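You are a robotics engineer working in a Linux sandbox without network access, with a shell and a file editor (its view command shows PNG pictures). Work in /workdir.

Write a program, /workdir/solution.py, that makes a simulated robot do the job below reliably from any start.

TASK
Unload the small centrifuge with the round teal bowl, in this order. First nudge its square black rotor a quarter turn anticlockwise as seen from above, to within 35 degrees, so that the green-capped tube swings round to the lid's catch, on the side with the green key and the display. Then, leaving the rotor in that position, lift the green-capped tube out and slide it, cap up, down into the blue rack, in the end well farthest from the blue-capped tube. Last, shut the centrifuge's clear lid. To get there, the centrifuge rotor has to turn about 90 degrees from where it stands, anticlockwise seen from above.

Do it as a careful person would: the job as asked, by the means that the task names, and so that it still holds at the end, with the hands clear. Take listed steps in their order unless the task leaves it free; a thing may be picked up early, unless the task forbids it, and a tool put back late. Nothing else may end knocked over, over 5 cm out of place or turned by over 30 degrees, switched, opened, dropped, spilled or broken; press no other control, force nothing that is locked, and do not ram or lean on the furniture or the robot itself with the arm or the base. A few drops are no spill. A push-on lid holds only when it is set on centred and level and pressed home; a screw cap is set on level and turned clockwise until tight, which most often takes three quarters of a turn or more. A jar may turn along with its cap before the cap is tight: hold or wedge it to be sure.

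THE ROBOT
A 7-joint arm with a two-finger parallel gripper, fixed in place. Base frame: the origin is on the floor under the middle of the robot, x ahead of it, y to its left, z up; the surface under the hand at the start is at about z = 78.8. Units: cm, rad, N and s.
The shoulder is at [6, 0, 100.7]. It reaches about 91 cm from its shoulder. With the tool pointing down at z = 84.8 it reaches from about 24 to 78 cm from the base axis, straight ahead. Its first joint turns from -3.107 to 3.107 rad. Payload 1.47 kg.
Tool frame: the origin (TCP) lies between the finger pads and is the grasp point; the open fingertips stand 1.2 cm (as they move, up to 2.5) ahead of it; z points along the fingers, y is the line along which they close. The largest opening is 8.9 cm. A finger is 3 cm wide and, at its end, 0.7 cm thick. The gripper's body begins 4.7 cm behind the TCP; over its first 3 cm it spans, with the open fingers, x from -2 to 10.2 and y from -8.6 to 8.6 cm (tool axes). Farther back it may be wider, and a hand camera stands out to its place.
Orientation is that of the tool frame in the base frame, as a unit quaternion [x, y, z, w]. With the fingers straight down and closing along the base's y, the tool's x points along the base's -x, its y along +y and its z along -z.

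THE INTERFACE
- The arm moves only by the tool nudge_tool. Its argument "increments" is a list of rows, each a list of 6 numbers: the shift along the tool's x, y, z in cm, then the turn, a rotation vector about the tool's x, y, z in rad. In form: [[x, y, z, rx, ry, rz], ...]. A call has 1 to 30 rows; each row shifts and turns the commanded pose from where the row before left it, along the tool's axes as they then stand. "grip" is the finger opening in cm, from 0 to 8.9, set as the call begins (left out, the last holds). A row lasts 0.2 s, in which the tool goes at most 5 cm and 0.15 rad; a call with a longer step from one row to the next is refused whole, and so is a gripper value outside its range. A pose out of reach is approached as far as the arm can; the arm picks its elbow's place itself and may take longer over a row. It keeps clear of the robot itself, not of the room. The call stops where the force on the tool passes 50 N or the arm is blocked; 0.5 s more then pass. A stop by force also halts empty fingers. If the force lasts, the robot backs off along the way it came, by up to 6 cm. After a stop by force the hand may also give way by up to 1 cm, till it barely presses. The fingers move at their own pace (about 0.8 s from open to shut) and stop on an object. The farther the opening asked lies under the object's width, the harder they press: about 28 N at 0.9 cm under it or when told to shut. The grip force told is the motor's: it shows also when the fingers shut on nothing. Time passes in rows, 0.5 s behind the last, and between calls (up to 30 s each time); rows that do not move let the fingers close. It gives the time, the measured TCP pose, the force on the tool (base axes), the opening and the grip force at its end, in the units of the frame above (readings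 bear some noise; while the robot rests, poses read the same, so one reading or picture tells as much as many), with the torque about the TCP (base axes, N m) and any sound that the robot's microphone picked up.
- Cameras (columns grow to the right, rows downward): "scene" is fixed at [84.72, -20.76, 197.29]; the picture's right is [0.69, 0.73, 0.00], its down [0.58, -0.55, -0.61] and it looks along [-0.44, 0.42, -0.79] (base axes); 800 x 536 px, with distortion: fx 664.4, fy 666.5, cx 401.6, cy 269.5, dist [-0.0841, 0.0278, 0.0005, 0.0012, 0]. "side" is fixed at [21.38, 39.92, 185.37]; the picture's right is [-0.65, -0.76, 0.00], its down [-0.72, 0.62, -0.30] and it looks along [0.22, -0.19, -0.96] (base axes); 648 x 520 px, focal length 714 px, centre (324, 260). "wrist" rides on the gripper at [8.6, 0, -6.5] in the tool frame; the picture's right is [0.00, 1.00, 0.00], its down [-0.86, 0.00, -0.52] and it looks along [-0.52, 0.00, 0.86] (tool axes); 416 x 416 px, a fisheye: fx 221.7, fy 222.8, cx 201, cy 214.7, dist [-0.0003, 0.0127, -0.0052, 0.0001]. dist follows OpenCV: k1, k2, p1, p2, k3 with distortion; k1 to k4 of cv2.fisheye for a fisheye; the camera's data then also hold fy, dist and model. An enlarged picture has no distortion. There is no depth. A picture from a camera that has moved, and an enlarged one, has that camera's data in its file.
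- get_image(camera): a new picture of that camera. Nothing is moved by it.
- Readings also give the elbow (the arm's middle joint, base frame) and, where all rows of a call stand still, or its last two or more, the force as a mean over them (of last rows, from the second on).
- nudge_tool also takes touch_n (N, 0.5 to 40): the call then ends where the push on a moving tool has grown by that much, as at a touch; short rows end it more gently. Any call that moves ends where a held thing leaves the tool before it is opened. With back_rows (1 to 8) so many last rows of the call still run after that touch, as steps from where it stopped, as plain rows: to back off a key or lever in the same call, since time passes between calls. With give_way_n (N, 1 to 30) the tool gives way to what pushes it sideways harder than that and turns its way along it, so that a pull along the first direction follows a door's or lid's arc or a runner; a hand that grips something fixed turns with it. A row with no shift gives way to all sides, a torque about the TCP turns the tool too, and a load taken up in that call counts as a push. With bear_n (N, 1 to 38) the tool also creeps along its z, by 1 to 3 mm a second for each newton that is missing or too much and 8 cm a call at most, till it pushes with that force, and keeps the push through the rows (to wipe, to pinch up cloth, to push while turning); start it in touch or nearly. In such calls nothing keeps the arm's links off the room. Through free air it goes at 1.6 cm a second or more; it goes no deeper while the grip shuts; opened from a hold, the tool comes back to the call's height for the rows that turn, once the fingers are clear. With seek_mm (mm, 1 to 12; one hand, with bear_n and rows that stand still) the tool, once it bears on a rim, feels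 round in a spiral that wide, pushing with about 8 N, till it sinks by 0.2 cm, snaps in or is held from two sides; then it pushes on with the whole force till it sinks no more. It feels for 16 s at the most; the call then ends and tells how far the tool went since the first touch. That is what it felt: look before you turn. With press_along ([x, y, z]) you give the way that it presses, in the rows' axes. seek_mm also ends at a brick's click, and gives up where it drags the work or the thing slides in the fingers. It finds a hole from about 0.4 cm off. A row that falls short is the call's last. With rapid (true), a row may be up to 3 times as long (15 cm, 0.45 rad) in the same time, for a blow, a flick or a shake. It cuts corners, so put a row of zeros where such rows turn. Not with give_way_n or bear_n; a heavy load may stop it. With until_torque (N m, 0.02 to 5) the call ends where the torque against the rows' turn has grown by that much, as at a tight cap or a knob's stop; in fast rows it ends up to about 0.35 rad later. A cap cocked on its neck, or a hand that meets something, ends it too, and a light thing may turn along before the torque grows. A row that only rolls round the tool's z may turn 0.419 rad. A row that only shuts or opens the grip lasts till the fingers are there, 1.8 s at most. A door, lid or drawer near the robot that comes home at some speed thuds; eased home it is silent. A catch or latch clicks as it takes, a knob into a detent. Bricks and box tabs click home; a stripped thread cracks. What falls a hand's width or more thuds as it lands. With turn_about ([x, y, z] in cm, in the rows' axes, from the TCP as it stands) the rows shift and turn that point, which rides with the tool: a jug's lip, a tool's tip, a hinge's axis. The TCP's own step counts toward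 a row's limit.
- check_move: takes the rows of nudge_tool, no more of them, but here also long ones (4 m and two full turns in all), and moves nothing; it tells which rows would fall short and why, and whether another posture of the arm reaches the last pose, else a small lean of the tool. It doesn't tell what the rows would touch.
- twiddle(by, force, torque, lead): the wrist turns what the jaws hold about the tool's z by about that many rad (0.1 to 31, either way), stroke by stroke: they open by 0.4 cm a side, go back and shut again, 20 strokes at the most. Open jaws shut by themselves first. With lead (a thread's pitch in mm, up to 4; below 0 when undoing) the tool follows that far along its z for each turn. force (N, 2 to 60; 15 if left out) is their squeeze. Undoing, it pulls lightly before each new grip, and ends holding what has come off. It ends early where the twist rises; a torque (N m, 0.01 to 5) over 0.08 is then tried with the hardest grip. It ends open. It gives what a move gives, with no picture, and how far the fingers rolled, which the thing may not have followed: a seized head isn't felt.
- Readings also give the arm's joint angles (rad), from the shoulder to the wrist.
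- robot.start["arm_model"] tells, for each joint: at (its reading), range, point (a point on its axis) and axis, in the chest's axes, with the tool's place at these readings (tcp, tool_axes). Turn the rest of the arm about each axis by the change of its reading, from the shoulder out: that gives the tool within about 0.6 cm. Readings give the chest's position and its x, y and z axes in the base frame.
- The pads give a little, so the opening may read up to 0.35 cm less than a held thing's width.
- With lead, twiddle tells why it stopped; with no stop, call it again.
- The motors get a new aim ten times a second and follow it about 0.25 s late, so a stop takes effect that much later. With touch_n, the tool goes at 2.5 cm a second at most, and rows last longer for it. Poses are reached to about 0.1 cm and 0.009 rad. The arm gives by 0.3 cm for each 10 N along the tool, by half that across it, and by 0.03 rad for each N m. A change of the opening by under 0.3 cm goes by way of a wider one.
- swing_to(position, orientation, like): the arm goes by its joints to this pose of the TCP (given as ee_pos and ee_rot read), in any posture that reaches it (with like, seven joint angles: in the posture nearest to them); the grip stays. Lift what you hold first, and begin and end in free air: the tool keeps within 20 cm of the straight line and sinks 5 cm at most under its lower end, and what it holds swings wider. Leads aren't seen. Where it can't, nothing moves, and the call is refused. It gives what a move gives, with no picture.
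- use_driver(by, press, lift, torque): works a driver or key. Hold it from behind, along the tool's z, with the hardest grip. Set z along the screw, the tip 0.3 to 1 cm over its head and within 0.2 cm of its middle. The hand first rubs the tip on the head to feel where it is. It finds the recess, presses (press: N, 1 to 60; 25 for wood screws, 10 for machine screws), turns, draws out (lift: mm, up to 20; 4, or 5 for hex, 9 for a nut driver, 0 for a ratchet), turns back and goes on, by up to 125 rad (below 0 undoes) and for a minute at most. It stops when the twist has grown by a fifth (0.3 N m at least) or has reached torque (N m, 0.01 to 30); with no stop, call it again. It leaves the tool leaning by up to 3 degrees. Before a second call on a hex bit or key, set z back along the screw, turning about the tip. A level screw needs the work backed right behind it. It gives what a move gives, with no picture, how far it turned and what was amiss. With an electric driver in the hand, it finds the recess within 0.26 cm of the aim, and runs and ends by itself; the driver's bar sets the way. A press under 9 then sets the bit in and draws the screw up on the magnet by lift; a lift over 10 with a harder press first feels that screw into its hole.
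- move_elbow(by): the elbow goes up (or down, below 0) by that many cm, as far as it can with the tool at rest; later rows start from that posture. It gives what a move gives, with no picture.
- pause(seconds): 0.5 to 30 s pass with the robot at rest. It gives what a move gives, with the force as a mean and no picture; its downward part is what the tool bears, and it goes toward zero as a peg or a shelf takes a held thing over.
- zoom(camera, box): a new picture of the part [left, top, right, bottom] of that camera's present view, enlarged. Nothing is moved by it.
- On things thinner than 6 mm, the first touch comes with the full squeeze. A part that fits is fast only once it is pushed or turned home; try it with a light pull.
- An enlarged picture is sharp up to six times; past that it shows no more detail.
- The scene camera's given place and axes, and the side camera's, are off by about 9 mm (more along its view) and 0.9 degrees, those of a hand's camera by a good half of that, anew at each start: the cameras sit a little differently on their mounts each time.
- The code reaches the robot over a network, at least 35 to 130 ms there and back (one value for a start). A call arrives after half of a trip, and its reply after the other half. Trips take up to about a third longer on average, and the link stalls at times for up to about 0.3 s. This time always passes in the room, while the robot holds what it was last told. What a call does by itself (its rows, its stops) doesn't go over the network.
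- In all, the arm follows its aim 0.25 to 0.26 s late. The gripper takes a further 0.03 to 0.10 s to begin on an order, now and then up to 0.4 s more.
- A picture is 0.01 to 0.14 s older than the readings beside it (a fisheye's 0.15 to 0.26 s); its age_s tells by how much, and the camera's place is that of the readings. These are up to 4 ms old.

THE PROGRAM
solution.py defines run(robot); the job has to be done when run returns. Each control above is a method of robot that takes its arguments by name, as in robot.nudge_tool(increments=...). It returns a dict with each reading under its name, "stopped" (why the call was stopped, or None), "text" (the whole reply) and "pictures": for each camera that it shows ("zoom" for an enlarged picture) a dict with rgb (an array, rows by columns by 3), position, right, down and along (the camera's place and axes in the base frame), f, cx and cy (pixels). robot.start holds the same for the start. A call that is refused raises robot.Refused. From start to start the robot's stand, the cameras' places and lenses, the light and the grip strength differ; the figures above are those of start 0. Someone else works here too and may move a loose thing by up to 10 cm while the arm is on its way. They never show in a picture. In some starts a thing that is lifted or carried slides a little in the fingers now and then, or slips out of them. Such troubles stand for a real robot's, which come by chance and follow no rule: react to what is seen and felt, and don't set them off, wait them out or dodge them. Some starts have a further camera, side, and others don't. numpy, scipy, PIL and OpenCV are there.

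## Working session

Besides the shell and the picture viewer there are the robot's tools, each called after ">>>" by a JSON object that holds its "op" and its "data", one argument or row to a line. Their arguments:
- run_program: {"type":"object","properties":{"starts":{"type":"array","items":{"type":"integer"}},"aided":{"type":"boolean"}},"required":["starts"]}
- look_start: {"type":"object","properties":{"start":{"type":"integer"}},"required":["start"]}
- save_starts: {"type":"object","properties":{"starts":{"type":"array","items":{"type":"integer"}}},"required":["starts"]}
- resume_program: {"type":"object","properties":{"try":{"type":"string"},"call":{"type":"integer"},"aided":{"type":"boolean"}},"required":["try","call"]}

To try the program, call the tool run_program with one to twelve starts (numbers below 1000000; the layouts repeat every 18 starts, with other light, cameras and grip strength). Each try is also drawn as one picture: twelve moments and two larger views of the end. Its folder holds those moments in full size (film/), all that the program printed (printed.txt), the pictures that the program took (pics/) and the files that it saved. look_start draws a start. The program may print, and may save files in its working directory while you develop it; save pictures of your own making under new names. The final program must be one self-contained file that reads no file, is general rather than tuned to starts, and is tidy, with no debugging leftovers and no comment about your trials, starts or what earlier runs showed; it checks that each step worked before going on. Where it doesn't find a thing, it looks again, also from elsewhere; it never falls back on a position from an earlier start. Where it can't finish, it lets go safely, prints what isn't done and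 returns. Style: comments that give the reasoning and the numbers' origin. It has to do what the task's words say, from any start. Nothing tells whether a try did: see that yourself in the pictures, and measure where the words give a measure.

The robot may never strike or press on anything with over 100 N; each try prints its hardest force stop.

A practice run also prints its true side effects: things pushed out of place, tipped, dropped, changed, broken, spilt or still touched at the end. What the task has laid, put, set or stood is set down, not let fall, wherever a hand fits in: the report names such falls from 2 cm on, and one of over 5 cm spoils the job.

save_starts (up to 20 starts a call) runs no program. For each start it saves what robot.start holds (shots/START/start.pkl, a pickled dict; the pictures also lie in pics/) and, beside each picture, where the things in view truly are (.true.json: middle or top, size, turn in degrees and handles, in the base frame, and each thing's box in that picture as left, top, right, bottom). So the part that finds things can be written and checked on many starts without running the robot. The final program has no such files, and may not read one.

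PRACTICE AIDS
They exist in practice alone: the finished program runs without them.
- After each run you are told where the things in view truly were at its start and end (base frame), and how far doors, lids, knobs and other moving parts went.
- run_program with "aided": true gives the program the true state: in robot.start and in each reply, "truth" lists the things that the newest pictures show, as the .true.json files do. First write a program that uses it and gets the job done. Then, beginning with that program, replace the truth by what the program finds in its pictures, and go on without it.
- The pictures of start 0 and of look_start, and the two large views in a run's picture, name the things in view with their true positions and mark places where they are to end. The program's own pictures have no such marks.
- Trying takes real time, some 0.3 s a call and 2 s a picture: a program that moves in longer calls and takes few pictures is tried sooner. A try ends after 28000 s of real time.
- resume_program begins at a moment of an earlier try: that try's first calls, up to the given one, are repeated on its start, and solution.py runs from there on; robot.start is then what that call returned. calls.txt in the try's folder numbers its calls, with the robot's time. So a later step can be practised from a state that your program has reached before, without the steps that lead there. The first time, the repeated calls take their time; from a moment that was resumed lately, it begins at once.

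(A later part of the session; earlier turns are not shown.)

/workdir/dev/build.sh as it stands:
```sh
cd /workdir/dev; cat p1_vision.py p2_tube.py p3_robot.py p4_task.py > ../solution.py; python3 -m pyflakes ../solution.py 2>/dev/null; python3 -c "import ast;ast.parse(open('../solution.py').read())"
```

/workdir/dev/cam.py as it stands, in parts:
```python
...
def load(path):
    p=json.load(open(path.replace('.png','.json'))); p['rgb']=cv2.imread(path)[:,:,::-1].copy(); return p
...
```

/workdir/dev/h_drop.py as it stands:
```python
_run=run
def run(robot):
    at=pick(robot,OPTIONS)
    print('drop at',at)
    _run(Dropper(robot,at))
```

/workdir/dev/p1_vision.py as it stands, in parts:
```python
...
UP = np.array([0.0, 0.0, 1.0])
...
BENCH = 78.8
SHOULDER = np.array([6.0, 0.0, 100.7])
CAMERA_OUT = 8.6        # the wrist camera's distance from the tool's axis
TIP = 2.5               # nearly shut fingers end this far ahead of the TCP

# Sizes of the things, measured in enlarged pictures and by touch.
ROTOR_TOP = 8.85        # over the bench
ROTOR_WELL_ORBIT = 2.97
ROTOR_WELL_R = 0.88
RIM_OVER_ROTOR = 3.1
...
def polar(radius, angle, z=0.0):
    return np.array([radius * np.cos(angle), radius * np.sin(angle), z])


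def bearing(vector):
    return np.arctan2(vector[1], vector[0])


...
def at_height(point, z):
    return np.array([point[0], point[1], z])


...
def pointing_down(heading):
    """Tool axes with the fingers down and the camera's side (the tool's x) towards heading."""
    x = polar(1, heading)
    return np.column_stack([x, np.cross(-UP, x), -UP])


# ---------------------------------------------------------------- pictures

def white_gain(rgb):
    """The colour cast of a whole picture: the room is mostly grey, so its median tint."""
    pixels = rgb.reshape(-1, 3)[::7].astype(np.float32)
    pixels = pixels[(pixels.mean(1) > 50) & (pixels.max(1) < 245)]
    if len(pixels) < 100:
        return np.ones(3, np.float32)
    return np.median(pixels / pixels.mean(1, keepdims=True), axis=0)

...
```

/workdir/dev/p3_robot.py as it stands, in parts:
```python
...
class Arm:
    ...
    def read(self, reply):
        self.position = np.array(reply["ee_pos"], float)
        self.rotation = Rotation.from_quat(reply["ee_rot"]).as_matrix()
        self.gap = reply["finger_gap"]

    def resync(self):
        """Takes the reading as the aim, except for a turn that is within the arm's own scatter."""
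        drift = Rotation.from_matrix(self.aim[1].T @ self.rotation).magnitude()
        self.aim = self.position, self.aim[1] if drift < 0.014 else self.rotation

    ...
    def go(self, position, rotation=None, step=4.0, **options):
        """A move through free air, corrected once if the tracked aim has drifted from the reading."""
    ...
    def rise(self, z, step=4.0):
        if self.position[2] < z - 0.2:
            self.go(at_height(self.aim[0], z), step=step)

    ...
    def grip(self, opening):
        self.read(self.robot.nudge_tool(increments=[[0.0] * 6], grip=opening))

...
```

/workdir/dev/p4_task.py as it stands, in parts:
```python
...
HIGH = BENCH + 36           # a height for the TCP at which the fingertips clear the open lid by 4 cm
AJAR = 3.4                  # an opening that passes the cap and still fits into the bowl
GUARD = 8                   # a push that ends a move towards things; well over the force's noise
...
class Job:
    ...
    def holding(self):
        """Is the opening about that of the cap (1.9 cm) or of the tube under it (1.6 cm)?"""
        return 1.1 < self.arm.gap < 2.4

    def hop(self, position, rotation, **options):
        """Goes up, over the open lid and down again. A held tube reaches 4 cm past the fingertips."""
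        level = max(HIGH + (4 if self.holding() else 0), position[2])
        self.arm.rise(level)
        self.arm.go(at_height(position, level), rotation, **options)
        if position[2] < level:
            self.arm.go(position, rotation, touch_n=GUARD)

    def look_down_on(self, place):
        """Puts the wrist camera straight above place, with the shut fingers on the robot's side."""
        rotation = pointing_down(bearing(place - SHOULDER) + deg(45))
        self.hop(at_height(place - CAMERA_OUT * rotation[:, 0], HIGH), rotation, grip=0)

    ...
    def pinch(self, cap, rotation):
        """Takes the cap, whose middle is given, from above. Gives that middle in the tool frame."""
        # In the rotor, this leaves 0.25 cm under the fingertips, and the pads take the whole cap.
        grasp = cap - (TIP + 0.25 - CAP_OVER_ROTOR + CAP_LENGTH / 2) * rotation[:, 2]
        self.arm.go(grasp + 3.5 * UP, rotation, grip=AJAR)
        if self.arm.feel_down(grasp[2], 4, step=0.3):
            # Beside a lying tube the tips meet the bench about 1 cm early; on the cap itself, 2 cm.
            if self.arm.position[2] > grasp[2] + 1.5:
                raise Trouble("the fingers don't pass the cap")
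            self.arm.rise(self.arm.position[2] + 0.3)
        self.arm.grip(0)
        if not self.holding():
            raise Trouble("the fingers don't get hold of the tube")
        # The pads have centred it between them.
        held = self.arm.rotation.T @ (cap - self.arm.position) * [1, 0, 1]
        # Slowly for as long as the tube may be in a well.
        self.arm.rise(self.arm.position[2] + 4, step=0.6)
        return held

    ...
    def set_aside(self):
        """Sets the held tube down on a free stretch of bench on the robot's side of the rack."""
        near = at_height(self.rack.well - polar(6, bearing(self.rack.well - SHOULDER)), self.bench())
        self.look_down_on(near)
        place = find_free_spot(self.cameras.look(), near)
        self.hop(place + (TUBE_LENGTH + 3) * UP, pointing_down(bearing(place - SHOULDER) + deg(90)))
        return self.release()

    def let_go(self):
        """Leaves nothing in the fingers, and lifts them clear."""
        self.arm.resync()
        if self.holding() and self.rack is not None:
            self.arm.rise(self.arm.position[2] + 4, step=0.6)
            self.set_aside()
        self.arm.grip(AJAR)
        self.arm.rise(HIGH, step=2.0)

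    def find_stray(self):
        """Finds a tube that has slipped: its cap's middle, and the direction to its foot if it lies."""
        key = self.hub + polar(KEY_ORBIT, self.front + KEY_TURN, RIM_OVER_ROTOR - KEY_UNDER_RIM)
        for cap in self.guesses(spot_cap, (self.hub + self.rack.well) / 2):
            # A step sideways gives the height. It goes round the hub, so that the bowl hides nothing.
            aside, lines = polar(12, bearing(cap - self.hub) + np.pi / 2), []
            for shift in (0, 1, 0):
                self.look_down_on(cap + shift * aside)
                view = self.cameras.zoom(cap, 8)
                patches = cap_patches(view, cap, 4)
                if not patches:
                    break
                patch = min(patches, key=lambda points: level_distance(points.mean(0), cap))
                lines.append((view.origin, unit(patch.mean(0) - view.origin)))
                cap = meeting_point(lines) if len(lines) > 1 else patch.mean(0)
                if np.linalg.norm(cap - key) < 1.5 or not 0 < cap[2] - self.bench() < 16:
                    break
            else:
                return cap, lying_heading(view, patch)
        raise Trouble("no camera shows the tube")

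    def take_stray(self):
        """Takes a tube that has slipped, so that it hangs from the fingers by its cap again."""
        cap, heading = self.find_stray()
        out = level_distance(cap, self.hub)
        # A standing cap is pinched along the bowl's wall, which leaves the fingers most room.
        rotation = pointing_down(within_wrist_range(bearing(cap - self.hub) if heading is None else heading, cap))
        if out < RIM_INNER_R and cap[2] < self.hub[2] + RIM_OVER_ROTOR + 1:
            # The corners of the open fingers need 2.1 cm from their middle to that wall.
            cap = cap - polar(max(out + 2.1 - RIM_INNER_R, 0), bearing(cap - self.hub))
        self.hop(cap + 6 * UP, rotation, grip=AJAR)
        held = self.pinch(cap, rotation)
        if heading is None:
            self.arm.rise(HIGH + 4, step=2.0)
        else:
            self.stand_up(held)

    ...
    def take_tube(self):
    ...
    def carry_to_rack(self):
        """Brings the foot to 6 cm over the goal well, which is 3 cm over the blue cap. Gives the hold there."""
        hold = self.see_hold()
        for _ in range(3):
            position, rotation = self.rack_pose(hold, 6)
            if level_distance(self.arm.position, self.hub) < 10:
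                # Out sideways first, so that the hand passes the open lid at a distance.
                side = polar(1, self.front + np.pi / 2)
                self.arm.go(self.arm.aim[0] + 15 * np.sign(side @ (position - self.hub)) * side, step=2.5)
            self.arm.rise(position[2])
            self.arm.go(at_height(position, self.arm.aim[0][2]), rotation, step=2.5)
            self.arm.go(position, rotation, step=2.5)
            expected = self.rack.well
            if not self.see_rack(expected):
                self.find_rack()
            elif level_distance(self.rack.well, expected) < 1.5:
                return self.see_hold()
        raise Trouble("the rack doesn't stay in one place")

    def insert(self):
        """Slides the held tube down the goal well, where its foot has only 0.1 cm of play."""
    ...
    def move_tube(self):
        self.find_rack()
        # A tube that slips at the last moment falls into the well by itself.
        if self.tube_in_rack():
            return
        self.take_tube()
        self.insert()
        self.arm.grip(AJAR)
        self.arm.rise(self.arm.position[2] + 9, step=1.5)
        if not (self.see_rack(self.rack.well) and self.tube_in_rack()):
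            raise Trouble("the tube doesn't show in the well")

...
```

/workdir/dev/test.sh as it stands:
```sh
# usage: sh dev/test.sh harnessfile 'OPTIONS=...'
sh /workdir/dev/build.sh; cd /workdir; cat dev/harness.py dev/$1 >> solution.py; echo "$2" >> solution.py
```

>>> {"op": "run_program", "data": {
  "starts": [1],
  "aided": true
}}

```text
start 1: the program ran to its end; ended at 322 s after 177 calls; force stops 0; side effects: blank was dropped, not set down; picture: runs/020_start1/film.png
truly, at the start (base frame, cm): centrifuge rotor middle [37.5, 44.6, 85.8], turned to 45.0 degrees (shut 0.0, open 360.0); sample tube middle [35.4, 46.7, 86.9], turned -45.0 degrees; blue rack fourth well top [55.8, 26.2, 79.2], turned -45.0 degrees; centrifuge lid middle [43.2, 50.3, 99.6], turned to 98.8 degrees (shut 0.0, open 100.0); tube cap middle [35.4, 46.7, 89.3], turned -45.0 degrees
truly, at the end (base frame, cm): centrifuge rotor middle [37.5, 44.6, 85.8], turned to 135.1 degrees (shut 0.0, open 360.0); sample tube middle [55.9, 26.3, 82.0], turned -73.0 degrees; blue rack fourth well top [55.8, 26.2, 79.2], turned -45.0 degrees; centrifuge lid middle [37.1, 44.2, 91.5], turned to -0.0 degrees (shut 0.0, open 100.0); centrifuge start key middle [33.7, 35.7, 83.5], slid to -0.0 (shut 0.0, open 0.2); tube cap middle [50.3, 31.7, 84.4], turned -45.0 degrees; mini centrifuge middle [36.3, 43.4, 85.2], turned -45.0 degrees; sample tube middle [50.3, 31.7, 82.0], turned -45.0 degrees; tube cap middle [55.9, 26.3, 84.4], turned -73.0 degrees; blue tube rack middle [53.0, 29.0, 80.4], turned -45.0 degrees; mini centrifuge cord middle [36.2, 55.0, 80.2]; mini centrifuge plug middle [38.1, 60.8, 80.9], turned -46.0 degrees; tube cap middle [68.3,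 49.5, 85.7], turned -75.0 degrees; narrow tube rack middle [51.7, 61.4, 82.0], turned -45.0 degrees
truly, parts that move: centrifuge rotor turns from 0 (shut) to 360 (open) degrees: 45 at the start, 45 to 137.1 on the way, 135.1 at the end; centrifuge lid turns from 0 (shut) to 100 (open) degrees: 98.8 at the start, -0 to 98.9 on the way, -0 at the end; centrifuge start key slides from 0 (shut) to 2 (open) mm: -0 at the start, -0 to -0 on the way, -0 at the end; side clamp switch turns from 0 (shut) to 24 (open) degrees: -0 at the start, -0 to -0 on the way, -0 at the end; tube clamp switch turns from 0 (shut) to 24 (open) degrees: -0 at the start, -0 to -0 on the way, -0 at the end; clamp jaw slides from 0 (shut) to 7 (open) mm: -0 at the start, -0 to -0 on the way, -0 at the end
drop at [41]
DROP at [55.95, 26.22, 96.43]
Trouble in move_tube: the arm didn't get to [55.9 26.2 94.4]: the held thing left the tool.
Done: the rotor is turned, the tube stands in the rack and the lid is shut.
```

View /workdir/runs/020_start1/film.png

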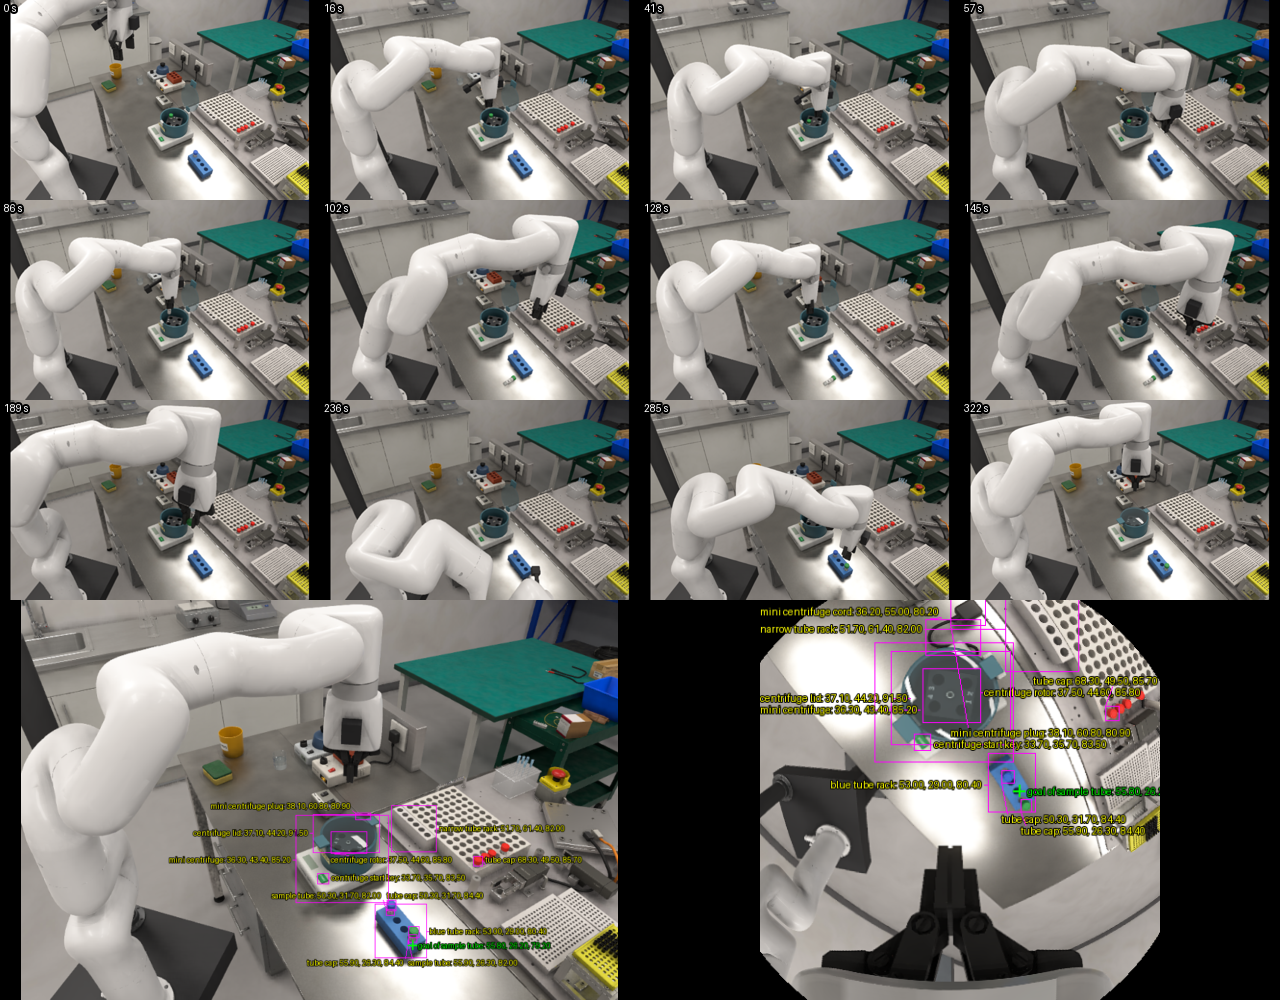

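```bash
cd /workdir; cut -c1-150 runs/020_start1/calls.txt | sed -n 40,140p
```

```text
40 65.2 s nudge_tool
41 72.6 s nudge_tool
42 73.7 s nudge_tool
43 73.8 s zoom
44 75.2 s nudge_tool
45 76.3 s nudge_tool
46 79.7 s nudge_tool
47 80.8 s nudge_tool
48 83.2 s nudge_tool
49 84.3 s nudge_tool
50 86.3 s nudge_tool
51 87.5 s nudge_tool
52 87.5 s zoom
53 90.8 s nudge_tool
54 91.9 s nudge_tool
55 94.1 s nudge_tool
56 95.2 s nudge_tool
57 96.2 s nudge_tool
58 97.1 s nudge_tool
59 98.3 s nudge_tool
60 99.5 s nudge_tool
61 102.4 s nudge_tool
62 103.6 s nudge_tool
63 103.6 s get_image
64 105.7 s nudge_tool
65 106.8 s nudge_tool
66 111.8 s nudge_tool
67 112.9 s nudge_tool
68 113.0 s get_image
69 113.1 s zoom
70 113.2 s zoom
71 114.7 s nudge_tool
72 115.9 s nudge_tool
73 119.0 s nudge_tool
74 120.2 s nudge_tool
75 127.6 s nudge_tool
76 128.8 s nudge_tool
77 128.8 s zoom
78 128.9 s get_image
79 131.2 s nudge_tool
80 132.3 s nudge_tool
81 136.1 s nudge_tool
82 137.2 s nudge_tool
83 137.3 s zoom
84 138.9 s nudge_tool
85 140.0 s nudge_tool
86 140.1 s zoom
87 141.8 s nudge_tool
88 143.0 s nudge_tool
89 143.1 s zoom
90 144.8 s nudge_tool
91 146.0 s nudge_tool
92 146.1 s zoom
93 147.6 s nudge_tool
94 148.8 s nudge_tool
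95 148.8 s zoom
96 155.0 s nudge_tool
97 156.2 s nudge_tool
98 168.7 s nudge_tool
99 169.9 s nudge_tool
100 171.0 s nudge_tool
101 174.2 s nudge_tool
102 175.4 s nudge_tool
103 176.6 s nudge_tool
104 178.9 s nudge_tool
105 181.7 s nudge_tool
106 182.8 s nudge_tool
107 189.0 s nudge_tool
108 191.5 s nudge_tool
109 192.7 s nudge_tool
110 192.7 s get_image
111 194.1 s nudge_tool
112 195.3 s nudge_tool
113 197.1 s nudge_tool
114 198.2 s nudge_tool
115 211.7 s nudge_tool
116 212.8 s nudge_tool
117 219.3 s nudge_tool
118 222.4 s nudge_tool
119 223.4 s nudge_tool
120 225.1 s nudge_tool
121 227.3 s nudge_tool
122 230.0 s nudge_tool
123 231.2 s nudge_tool
124 232.3 s nudge_tool
125 234.7 s nudge_tool
126 235.8 s nudge_tool
127 239.0 s nudge_tool
128 242.6 s nudge_tool
129 243.7 s nudge_tool
130 245.5 s nudge_tool
131 247.6 s nudge_tool
132 251.0 s nudge_tool
133 252.2 s nudge_tool
134 254.5 s nudge_tool
135 254.6 s zoom
136 256.9 s nudge_tool
137 259.5 s nudge_tool
138 260.6 s nudge_tool
139 261.8 s nudge_tool
140 261.8 s get_image
```

>>> {"op": "run_program", "data": {
  "starts": [0,2,3,4,5,7,8],
  "aided": true
}}

```text
start 0: the program ran to its end; ended at 179 s after 95 calls; force stops 0; side effects: none; picture: runs/021_start0/film.png
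truly, at the start (base frame, cm): centrifuge rotor middle [37.5, 37.5, 85.8], turned to 45.0 degrees (shut 0.0, open 360.0); blue rack fourth well top [55.8, 19.2, 79.2], turned -45.0 degrees; centrifuge lid middle [43.2, 43.3, 99.6], turned to 98.8 degrees (shut 0.0, open 100.0)
truly, at the end (base frame, cm): centrifuge rotor middle [37.5, 37.5, 85.8], turned to 135.5 degrees (shut 0.0, open 360.0); sample tube middle [55.8, 19.3, 82.0], turned 6.0 degrees; blue rack fourth well top [55.8, 19.2, 79.2], turned -45.0 degrees; centrifuge lid middle [37.1, 37.2, 91.5], turned to -0.0 degrees (shut 0.0, open 100.0); centrifuge start key middle [33.7, 28.6, 83.5], slid to -0.0 (shut 0.0, open 0.2); tube cap middle [50.3, 24.7, 84.4], turned -45.0 degrees; mini centrifuge middle [36.3, 36.4, 85.2], turned -45.0 degrees; sample tube middle [50.3, 24.7, 82.0], turned -45.0 degrees; tube cap middle [55.8, 19.3, 84.4], turned 6.0 degrees; blue tube rack middle [53.0, 21.9, 80.4], turned -45.0 degrees; mini centrifuge cord middle [36.2, 47.9, 80.2]; mini centrifuge plug middle [38.1, 53.7, 80.9], turned -46.0 degrees; narrow tube rack middle [51.7, 54.4, 82.0], turned -45.0 degrees; tube cap middle [68.3, 42.4, 85.7], turned -75.0 degrees
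truly, parts that move: centrifuge rotor turns from 0 (shut) to 360 (open) degrees: 45 at the start, 45 to 136.1 on the way, 135.5 at the end; centrifuge lid turns from 0 (shut) to 100 (open) degrees: 98.8 at the start, -0 to 98.9 on the way, -0 at the end; centrifuge start key slides from 0 (shut) to 2 (open) mm: -0 at the start, -0 to -0 on the way, -0 at the end; side clamp switch turns from 0 (shut) to 24 (open) degrees: -0 at the start, -0 to -0 on the way, -0 at the end; tube clamp switch turns from 0 (shut) to 24 (open) degrees: -0 at the start, -0 to -0 on the way, -0 at the end; clamp jaw slides from 0 (shut) to 7 (open) mm: -0 at the start, -0 to -0 on the way, -0 at the end
drop at [5]
DROP at [35.41, 35.38, 95.72]
Trouble in move_tube: the arm didn't get to [ 35.4  35.3 100.6]: the held thing left the tool.
Done: the rotor is turned, the tube stands in the rack and the lid is shut.

start 2: the program ran to its end; ended at 220 s after 116 calls; force stops 0; side effects: none; picture: runs/021_start2/film.png
truly, at the start (base frame, cm): centrifuge rotor middle [33.9, 41.1, 85.8], turned to 45.0 degrees (shut 0.0, open 360.0); sample tube middle [31.8, 43.1, 86.9], turned -45.0 degrees; blue rack fourth well top [52.2, 22.7, 79.2], turned -45.0 degrees; centrifuge lid middle [39.7, 46.8, 99.6], turned to 98.8 degrees (shut 0.0, open 100.0); tube cap middle [31.8, 43.1, 89.3], turned -45.0 degrees; centrifuge start key middle [30.1, 32.1, 83.5], slid to -0.0 (shut 0.0, open 0.2); tube cap middle [46.7, 28.2, 84.4], turned -45.0 degrees; mini centrifuge middle [32.8, 39.9, 85.2], turned -45.0 degrees; sample tube middle [46.7, 28.2, 82.0], turned -45.0 degrees
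truly, at the end (base frame, cm): centrifuge rotor middle [33.9, 41.0, 85.8], turned to 135.6 degrees (shut 0.0, open 360.0); sample tube middle [52.2, 22.8, 82.0], turned -57.0 degrees; blue rack fourth well top [52.2, 22.7, 79.2], turned -45.0 degrees; centrifuge lid middle [33.6, 40.7, 91.5], turned to -0.0 degrees (shut 0.0, open 100.0); centrifuge start key middle [30.1, 32.1, 83.5], slid to -0.0 (shut 0.0, open 0.2); tube cap middle [46.7, 28.2, 84.4], turned -45.0 degrees; mini centrifuge middle [32.8, 39.9, 85.2], turned -45.0 degrees; sample tube middle [46.7, 28.2, 82.0], turned -45.0 degrees; tube cap middle [52.2, 22.8, 84.4], turned -57.0 degrees; blue tube rack middle [49.5, 25.5, 80.4], turned -45.0 degrees; mini centrifuge cord middle [32.6, 51.5, 80.2]; mini centrifuge plug middle [34.6, 57.3, 80.9], turned -46.0 degrees; tube cap middle [64.7, 46.0, 85.7], turned -75.0 degrees; narrow tube rack middle [48.1, 57.9, 82.0], turned -45.0 degrees; tube cap middle [66.4, 47.6, 85.7], turned -50.0 degrees
truly, parts that move: centrifuge rotor turns from 0 (shut) to 360 (open) degrees: 45 at the start, 45 to 136 on the way, 135.6 at the end; centrifuge lid turns from 0 (shut) to 100 (open) degrees: 98.8 at the start, -0 to 98.9 on the way, -0 at the end; centrifuge start key slides from 0 (shut) to 2 (open) mm: -0 at the start, -0 to -0 on the way, -0 at the end; side clamp switch turns from 0 (shut) to 24 (open) degrees: -0 at the start, -0 to -0 on the way, -0 at the end; tube clamp switch turns from 0 (shut) to 24 (open) degrees: -0 at the start, -0 to -0 on the way, -0 at the end; clamp jaw slides from 0 (shut) to 7 (open) mm: -0 at the start, -0 to -0 on the way, -0 at the end
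drop at [12]
DROP at [33.3, 37.43, 100.58]
Trouble in move_tube: the arm didn't get to [ 42.4  28.3 100.6]: the held thing left the tool.
Done: the rotor is turned, the tube stands in the rack and the lid is shut.

start 3: the program ran to its end; ended at 260 s after 155 calls; force stops 0; side effects: none; picture: runs/021_start3/film.png
truly, at the start (base frame, cm): centrifuge rotor middle [37.5, 37.5, 85.8], turned to 45.0 degrees (shut 0.0, open 360.0); sample tube middle [35.4, 39.6, 86.9], turned -45.0 degrees; blue rack fourth well top [55.8, 19.2, 79.2], turned -45.0 degrees; centrifuge lid middle [43.2, 43.3, 99.6], turned to 98.8 degrees (shut 0.0, open 100.0)
truly, at the end (base frame, cm): centrifuge rotor middle [37.5, 37.5, 85.8], turned to 133.6 degrees (shut 0.0, open 360.0); sample tube middle [55.9, 19.2, 82.0], turned -86.0 degrees; blue rack fourth well top [55.8, 19.2, 79.2], turned -45.0 degrees; centrifuge lid middle [37.1, 37.2, 91.5], turned to -0.0 degrees (shut 0.0, open 100.0); centrifuge start key middle [33.6, 28.6, 83.5], slid to -0.0 (shut 0.0, open 0.2); tube cap middle [50.2, 24.7, 84.4], turned -45.0 degrees; mini centrifuge middle [36.3, 36.4, 85.2], turned -45.0 degrees; sample tube middle [50.2, 24.7, 82.0], turned -45.0 degrees; tube cap middle [55.9, 19.2, 84.4], turned -86.0 degrees; blue tube rack middle [53.0, 22.0, 80.4], turned -45.0 degrees; mini centrifuge cord middle [36.2, 47.9, 80.2]; mini centrifuge plug middle [38.1, 53.7, 80.9], turned -46.0 degrees; narrow tube rack middle [51.7, 54.4, 82.0], turned -45.0 degrees; tube cap middle [68.2, 42.4, 85.7], turned -75.0 degrees
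truly, parts that move: centrifuge rotor turns from 0 (shut) to 360 (open) degrees: 45 at the start, 45 to 134.4 on the way, 133.6 at the end; centrifuge lid turns from 0 (shut) to 100 (open) degrees: 98.8 at the start, -0 to 98.9 on the way, -0 at the end; centrifuge start key slides from 0 (shut) to 2 (open) mm: -0 at the start, -0 to -0 on the way, -0 at the end; side clamp switch turns from 0 (shut) to 24 (open) degrees: -0 at the start, -0 to -0 on the way, -0 at the end; tube clamp switch turns from 0 (shut) to 24 (open) degrees: -0 at the start, -0 to -0 on the way, -0 at the end; clamp jaw slides from 0 (shut) to 7 (open) mm: -0 at the start, -0 to -0 on the way, -0 at the end
drop at [14]
DROP at [38.48, 32.53, 100.51]
Trouble in move_tube: the arm didn't get to [ 46.1  25.1 100.6]: the held thing left the tool.
Done: the rotor is turned, the tube stands in the rack and the lid is shut.

start 4: the program ran to its end; ended at 260 s after 147 calls; force stops 0; side effects: none; picture: runs/021_start4/film.png
truly, at the start (base frame, cm): centrifuge rotor middle [37.5, 44.6, 85.8], turned to 45.0 degrees (shut 0.0, open 360.0); sample tube middle [35.4, 46.7, 86.9], turned -45.0 degrees; blue rack fourth well top [55.8, 26.2, 79.2], turned -45.0 degrees; centrifuge lid middle [43.2, 50.3, 99.6], turned to 98.8 degrees (shut 0.0, open 100.0); tube cap middle [35.4, 46.7, 89.3], turned -45.0 degrees; centrifuge start key middle [33.7, 35.7, 83.5], slid to -0.0 (shut 0.0, open 0.2)
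truly, at the end (base frame, cm): centrifuge rotor middle [37.5, 44.6, 85.8], turned to 136.5 degrees (shut 0.0, open 360.0); sample tube middle [55.8, 26.2, 82.0], turned -91.0 degrees; blue rack fourth well top [55.7, 26.2, 79.2], turned -45.0 degrees; centrifuge lid middle [37.1, 44.2, 91.5], turned to -0.0 degrees (shut 0.0, open 100.0); centrifuge start key middle [33.7, 35.7, 83.5], slid to -0.0 (shut 0.0, open 0.2); tube cap middle [50.3, 31.8, 84.4], turned -45.0 degrees; mini centrifuge middle [36.3, 43.4, 85.2], turned -45.0 degrees; sample tube middle [50.3, 31.8, 82.0], turned -45.0 degrees; tube cap middle [55.8, 26.2, 84.4], turned -91.0 degrees; blue tube rack middle [53.0, 29.0, 80.4], turned -45.0 degrees; mini centrifuge cord middle [36.2, 55.0, 80.2]; mini centrifuge plug middle [38.1, 60.8, 80.9], turned -46.0 degrees; tube cap middle [68.3, 49.5, 85.7], turned -75.0 degrees; narrow tube rack middle [51.7, 61.4, 82.0], turned -45.0 degrees
truly, parts that move: centrifuge rotor turns from 0 (shut) to 360 (open) degrees: 45 at the start, 45 to 136.5 on the way, 136.5 at the end; centrifuge lid turns from 0 (shut) to 100 (open) degrees: 98.8 at the start, -0 to 98.9 on the way, -0 at the end; centrifuge start key slides from 0 (shut) to 2 (open) mm: -0 at the start, -0 to -0 on the way, -0 at the end; side clamp switch turns from 0 (shut) to 24 (open) degrees: -0 at the start, -0 to -0 on the way, -0 at the end; tube clamp switch turns from 0 (shut) to 24 (open) degrees: -0 at the start, -0 to -0 on the way, -0 at the end; clamp jaw slides from 0 (shut) to 7 (open) mm: -0 at the start, -0 to -0 on the way, -0 at the end
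drop at [17]
DROP at [41.59, 36.42, 100.4]
Trouble in move_tube: the arm didn't get to [ 46.1  31.9 100.5]: the held thing left the tool.
Done: the rotor is turned, the tube stands in the rack and the lid is shut.

start 5: the program ran to its end; ended at 311 s after 172 calls; force stops 0; side effects: none; picture: runs/021_start5/film.png
truly, at the start (base frame, cm): centrifuge rotor middle [33.9, 41.0, 85.8], turned to 45.0 degrees (shut 0.0, open 360.0); sample tube middle [31.8, 43.1, 86.9], turned -45.0 degrees; blue rack fourth well top [52.3, 22.7, 79.2], turned -45.0 degrees; centrifuge lid middle [39.7, 46.8, 99.6], turned to 98.8 degrees (shut 0.0, open 100.0); tube cap middle [31.8, 43.1, 89.3], turned -45.0 degrees; centrifuge start key middle [30.1, 32.1, 83.5], slid to -0.0 (shut 0.0, open 0.2); mini centrifuge middle [32.8, 39.9, 85.2], turned -45.0 degrees
truly, at the end (base frame, cm): centrifuge rotor middle [33.9, 41.0, 85.8], turned to 137.1 degrees (shut 0.0, open 360.0); sample tube middle [52.2, 22.8, 82.0], turned 68.0 degrees; blue rack fourth well top [52.2, 22.7, 79.2], turned -46.0 degrees; centrifuge lid middle [33.6, 40.7, 91.5], turned to -0.0 degrees (shut 0.0, open 100.0); centrifuge start key middle [30.1, 32.1, 83.5], slid to -0.0 (shut 0.0, open 0.2); tube cap middle [46.8, 28.3, 84.4], turned -46.0 degrees; mini centrifuge middle [32.8, 39.9, 85.2], turned -45.0 degrees; sample tube middle [46.8, 28.3, 82.0], turned -46.0 degrees; tube cap middle [52.2, 22.8, 84.4], turned 68.0 degrees; blue tube rack middle [49.5, 25.5, 80.4], turned -46.0 degrees; mini centrifuge cord middle [32.6, 51.4, 80.2]; mini centrifuge plug middle [34.6, 57.3, 80.9], turned -46.0 degrees; tube cap middle [64.7, 45.9, 85.7], turned -75.0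 degrees; narrow tube rack middle [48.1, 57.9, 82.0], turned -45.0 degrees; tube cap middle [66.4, 47.6, 85.7], turned -50.0 degrees
truly, parts that move: centrifuge rotor turns from 0 (shut) to 360 (open) degrees: 45 at the start, 44.5 to 137.1 on the way, 137.1 at the end; centrifuge lid turns from 0 (shut) to 100 (open) degrees: 98.8 at the start, -0 to 98.9 on the way, -0 at the end; centrifuge start key slides from 0 (shut) to 2 (open) mm: -0 at the start, -0 to -0 on the way, -0 at the end; side clamp switch turns from 0 (shut) to 24 (open) degrees: -0 at the start, -0 to -0 on the way, -0 at the end; tube clamp switch turns from 0 (shut) to 24 (open) degrees: -0 at the start, -0 to -0 on the way, -0 at the end; clamp jaw slides from 0 (shut) to 7 (open) mm: -0 at the start, -0 to -0 on the way, -0 at the end
drop at [22]
DROP at [40.86, 29.74, 100.63]
Trouble in move_tube: the arm didn't get to [ 42.4  28.3 100.6]: the held thing left the tool.
Done: the rotor is turned, the tube stands in the rack and the lid is shut.

start 7: the program ran to its end; ended at 517 s after 331 calls; force stops 0; side effects: blank/cap is still touched; picture: runs/021_start7/film.png
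truly, at the start (base frame, cm): centrifuge rotor middle [37.5, 44.6, 85.8], turned to 45.0 degrees (shut 0.0, open 360.0); sample tube middle [35.3, 46.7, 86.9], turned -45.0 degrees; blue rack fourth well top [55.8, 26.3, 79.2], turned -45.0 degrees; centrifuge lid middle [43.2, 50.3, 99.6], turned to 98.8 degrees (shut 0.0, open 100.0); tube cap middle [35.3, 46.7, 89.3], turned -45.0 degrees; centrifuge start key middle [33.6, 35.7, 83.5], slid to -0.0 (shut 0.0, open 0.2); tube cap middle [50.3, 31.8, 84.4], turned -45.0 degrees; mini centrifuge middle [36.3, 43.5, 85.2], turned -45.0 degrees; sample tube middle [50.3, 31.8, 82.0], turned -45.0 degrees; blue tube rack middle [53.0, 29.0, 80.4], turned -45.0 degrees
truly, at the end (base frame, cm): centrifuge rotor middle [37.5, 44.6, 85.8], turned to 136.8 degrees (shut 0.0, open 360.0); sample tube middle [55.3, 25.1, 115.2], turned 22.0 degrees; blue rack fourth well top [55.8, 26.3, 79.2], turned -45.0 degrees; centrifuge lid middle [43.2, 50.3, 99.6], turned to 98.9 degrees (shut 0.0, open 100.0); tube cap middle [55.5, 25.0, 117.6], turned 22.0 degrees; tube cap middle [50.3, 31.8, 84.4], turned -45.0 degrees; sample tube middle [50.3, 31.8, 82.0], turned -45.0 degrees; blue tube rack middle [53.0, 29.0, 80.4], turned -45.0 degrees; centrifuge start key middle [33.6, 35.7, 83.5], slid to -0.0 (shut 0.0, open 0.2); tube cap middle [68.2, 49.5, 85.7], turned -75.0 degrees; tube cap middle [69.9, 51.2, 85.7], turned -50.0 degrees; clamp jaw middle [76.1, 44.0, 83.7], slid to -0.0 (shut 0.0, open 0.7); clamp jaw middle [73.8, 46.2, 83.7], slid to -0.0 (shut 0.0, open 0.7)
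truly, parts that move: centrifuge rotor turns from 0 (shut) to 360 (open) degrees: 45 at the start, 44.6 to 136.8 on the way, 136.8 at the end; centrifuge lid turns from 0 (shut) to 100 (open) degrees: 98.8 at the start, 98.8 to 98.9 on the way, 98.9 at the end; centrifuge start key slides from 0 (shut) to 2 (open) mm: -0 at the start, -0 to -0 on the way, -0 at the end; side clamp switch turns from 0 (shut) to 24 (open) degrees: -0 at the start, -0 to -0 on the way, -0 at the end; tube clamp switch turns from 0 (shut) to 24 (open) degrees: -0 at the start, -0 to -0 on the way, -0 at the end; clamp jaw slides from 0 (shut) to 7 (open) mm: -0 at the start, -0 to -0 on the way, -0 at the end
drop at [30]
DROP at [50.93, 28.96, 100.61]
Trouble in move_tube: the arm didn't get to [ 55.8  26.2 100.6]: the held thing left the tool.
Trouble in move_tube: the arm didn't get to [ 56.   26.1 118.8]: it fell short.
Trouble in let_go: the arm didn't get to [ 55.1  26.5 122.7]: it fell short.
Trouble in let_go: the arm didn't get to [ 55.   26.5 122.8]: it fell short.
Trouble in move_tube: no camera shows the tube.
Trouble in move_tube: the arm didn't get to [ 55.8  26.2 118.8]: it fell short.
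Trouble in let_go: the arm didn't get to [ 55.6  25.1 122.7]: it fell short.
Trouble in let_go: the arm didn't get to [ 55.5  25.  122.8]: it fell short.
Not done: moving the tube, shutting the lid.

start 8: the program ran to its end; ended at 124 s after 67 calls; force stops 0; side effects: none; picture: runs/021_start8/film.png
truly, at the start (base frame, cm): centrifuge rotor middle [33.9, 41.0, 85.8], turned to 45.0 degrees (shut 0.0, open 360.0); sample tube middle [31.8, 43.1, 86.9], turned -45.0 degrees; blue rack fourth well top [52.3, 22.7, 79.2], turned -45.0 degrees; centrifuge lid middle [39.7, 46.8, 99.6], turned to 98.8 degrees (shut 0.0, open 100.0)
truly, at the end (base frame, cm): centrifuge rotor middle [33.9, 41.0, 85.8], turned to 135.8 degrees (shut 0.0, open 360.0); sample tube middle [52.3, 22.7, 82.0], turned -3.0 degrees; blue rack fourth well top [52.3, 22.7, 79.2], turned -45.0 degrees; centrifuge lid middle [33.6, 40.7, 91.5], turned to -0.0 degrees (shut 0.0, open 100.0); centrifuge start key middle [30.1, 32.1, 83.5], slid to -0.0 (shut 0.0, open 0.2); tube cap middle [46.7, 28.2, 84.4], turned -45.0 degrees; mini centrifuge middle [32.8, 39.9, 85.2], turned -45.0 degrees; sample tube middle [46.7, 28.2, 82.0], turned -45.0 degrees; tube cap middle [52.3, 22.7, 84.4], turned -3.0 degrees; blue tube rack middle [49.5, 25.5, 80.4], turned -45.0 degrees; mini centrifuge cord middle [32.6, 51.4, 80.2]; mini centrifuge plug middle [34.6, 57.3, 80.9], turned -46.0 degrees; tube cap middle [64.7, 45.9, 85.7], turned -75.0 degrees; narrow tube rack middle [48.1, 57.9, 82.0], turned -45.0 degrees; tube cap middle [66.4, 47.6, 85.7], turned -50.0 degrees
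truly, parts that move: centrifuge rotor turns from 0 (shut) to 360 (open) degrees: 45 at the start, 45 to 136.2 on the way, 135.8 at the end; centrifuge lid turns from 0 (shut) to 100 (open) degrees: 98.8 at the start, -0 to 98.9 on the way, -0 at the end; centrifuge start key slides from 0 (shut) to 2 (open) mm: -0 at the start, -0 to -0 on the way, -0 at the end; side clamp switch turns from 0 (shut) to 24 (open) degrees: -0 at the start, -0 to -0 on the way, -0 at the end; tube clamp switch turns from 0 (shut) to 24 (open) degrees: -0 at the start, -0 to -0 on the way, -0 at the end; clamp jaw slides from 0 (shut) to 7 (open) mm: -0 at the start, -0 to -0 on the way, -0 at the end
drop at [41]
DROP at [52.38, 22.7, 94.15]
Trouble in move_tube: the arm didn't get to [52.4 22.7 94.3]: the held thing left the tool.
Done: the rotor is turned, the tube stands in the rack and the lid is shut.
```

```bash
cd /workdir; python3 - <<'E'
import pickle,glob,numpy as np
from scipy.optimize import least_squares
from scipy.spatial.transform import Rotation as Ro
fs=sorted(glob.glob('shots/*/start.pkl'))
S=[pickle.load(open(f,'rb')) for f in fs]
print(S[0].keys()); print(S[0]['arm_model'])
for k in S[0]:
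    if 'chest' in k: print(k,np.unique(np.round([np.ravel(s[k]) for s in S],1),axis=0))
print(np.round([s['ee_pos'] for s in S][:20],1))
E
```

```text
dict_keys(['stopped', 'text', 'clock', 'ee_pos', 'ee_rot', 'ft_force', 'ft_torque', 'finger_gap', 'gripper_force', 'joint angles', 'elbow', 'chest position', 'chest axes', 'pictures', 'arm_model'])
{'at': [1.67342, -0.32149, 0.00367, 1.50587, 0.00122, 1.95721, -1.46416], 'range': [[-3.05433, 3.05433], [-2.02458, 2.05949], [-3.05433, 3.05433], [-0.05236, 3.15905], [-3.05433, 3.05433], [-1.65806, 3.10669], [-3.05433, 3.05433]], 'point': [[6.0, 0.0, 0.0], [6.0, 0.0, 0.0], [6.95, -9.21, 27.8], [6.42, -4.26, 29.46], [3.35, 24.38, 49.54], [3.35, 24.38, 49.54], [2.54, 31.94, 39.84]], 'axis': [[0.0, 0.0, 1.0], [-0.9947, -0.1024, 0.0], [0.0324, -0.3144, 0.9488], [-0.9944, -0.1059, -0.0012], [-0.0985, 0.921, 0.3769], [-0.9943, -0.1064, 0.0], [0.0, 0.0, -1.0]], 'slides': [False, False, False, False, False, False, False], 'tcp': [2.54, 31.94, 24.86], 'tool_axes': [[-1.0, 0.0, 0.0], [0.0, 1.0, 0.0], [0.0, 0.0, -1.0]]}
chest position [[  0.   -0.  100.7]]
chest axes [[1. 0. 0. 0. 1. 0. 0. 0. 1.]]
[[  2.5  32.  125.6]
 [ 21.   33.  127.2]
 [ 29.9  11.6 125.8]
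 [ 28.5  36.9 122.6]
 [ 12.9  29.3 128.4]
 [ 15.2  36.1 124.1]
 [ 32.    0.5 127.9]
 [ -0.4  39.2 123.7]
 [ 11.3  30.  127.5]
 [  2.9  39.1 122.2]
 [ 21.3  32.9 125.8]
 [ 17.6  35.  125.3]
 [ 30.3  10.5 129.4]
 [ 17.4  38.5 122.3]
 [ 10.1  34.3 123.8]
 [ 10.1  37.8 122.4]
 [ 19.3  40.3 121.1]
 [ 21.1  33.  125.6]
 [  6.7  38.6 123.3]
 [ 20.5  24.6 130.7]]
```

```bash
cd /workdir/dev; python3 - <<'E'
s=open('p1_vision.py').read()
s=s.replace('''TIP = 2.5               # nearly shut fingers end this far ahead of the TCP
''','''TIP = 2.5               # nearly shut fingers end this far ahead of the TCP

# From the arm's model: where the wrist joint is on the tool, and how far it gets from the shoulder.
WRIST_BACK, WRIST_ASIDE = 24.7, 7.6
WRIST_REACH = 64.0      # 1 cm short of the stretched arm
''')
s=s.replace('''    return np.column_stack([x, np.cross(-UP, x), -UP])
''','''    return np.column_stack([x, np.cross(-UP, x), -UP])


def within_reach(position, rotation):
    """The position, drawn in towards the shoulder at the same height if the arm needs that."""
    for _ in range(40):
        x, y, z = rotation.T @ (position - SHOULDER)
        if np.hypot(np.hypot(x, y) - WRIST_ASIDE, z - WRIST_BACK) < WRIST_REACH:
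            break
        position = position - polar(0.5, bearing(position - SHOULDER))
    return position
''')
open('p1_vision.py','w').write(s)
s=open('p4_task.py').read()
old=s[s.index('    def hop('):s.index('    def look_down_on')]
new='''    def climb(self):
        """Lifts the hand till it clears the open lid. A held tube reaches 4 cm past the fingertips."""
        level, (position, rotation) = HIGH + (4 if self.holding() else 0), self.arm.aim
        if position[2] < level - 0.2:
            self.arm.go(within_reach(at_height(position, level), rotation))
        return level

    def hop(self, position, rotation, **options):
        """Goes up, over the open lid and down again, to position or as near to it as the arm reaches."""
        level = max(self.climb(), position[2])
        self.arm.go(within_reach(at_height(position, level), rotation), rotation, **options)
        if position[2] < level:
            self.arm.go(within_reach(position, rotation), rotation, touch_n=GUARD)

'''
s=s.replace(old,new)
old=s[s.index('    def let_go('):s.index('    def find_stray')]
new='''    def let_go(self):
        """Leaves nothing in the fingers, and lifts them clear."""
        self.arm.resync()
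        carrying = self.holding() and self.rack is not None
        if not carrying:
            self.arm.grip(AJAR)
        # Straight and slowly at first, in case the tube is in a well or between the open fingers.
        self.arm.rise(min(self.arm.position[2] + 4, BENCH + 20), step=0.6)
        if carrying:
            self.set_aside()
        self.climb()

'''
s=s.replace(old,new)
s=s.replace('''            self.arm.rise(HIGH + 4, step=2.0)
''','''            self.climb()
''')
s=s.replace('''            self.arm.go(at_height(position, self.arm.aim[0][2]), rotation, step=2.5)
''','''            self.arm.go(within_reach(at_height(position, self.arm.aim[0][2]), rotation), rotation, step=2.5)
''')
s=s.replace('''        self.take_tube()
        self.insert()
''','''        if not self.holding():
            self.take_tube()
        self.insert()
''')
open('p4_task.py','w').write(s)
E
cat >> harness.py <<'E'

def trace(cls,name,fmt):
    f=getattr(cls,name)
    def g(self,*a,**k):
        r=f(self,*a,**k)
        with np.printoptions(precision=2,suppress=True):
            m=fmt(self,a,k,r)
            if m: print(' ',name,m)
        return r
    g.__name__=name; setattr(cls,name,g)
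trace(Job,'find_stray',lambda s,a,k,r:f'{r[0]} {None if r[1] is None else round(np.degrees(r[1]))}')
trace(Job,'pinch',lambda s,a,k,r:f'{r}' if abs(r[0])>0.2 or abs(r[2]-1.13)>0.2 else '')
trace(Job,'see_hold',lambda s,a,k,r:f'{r.top} {r.foot} z={s.arm.position[2]:.2f}' if (abs(r.top[2]-0.55)>0.25 or abs(r.top[0])>0.35 or abs(r.foot[0])>0.6) and k else '')
trace(Arm,'feel_down',lambda s,a,k,r:f'caught {a[0]+0.6-s.position[2]:.2f}' if r and a[1]==2.5 and a[0]>84 else '')
E
cd ..; sh dev/test.sh h_drop.py 'OPTIONS=[[47],[44],[13],[14],[15],[19],[30],[35],[11],[26],[16]]'
```

```text
(no output)
```

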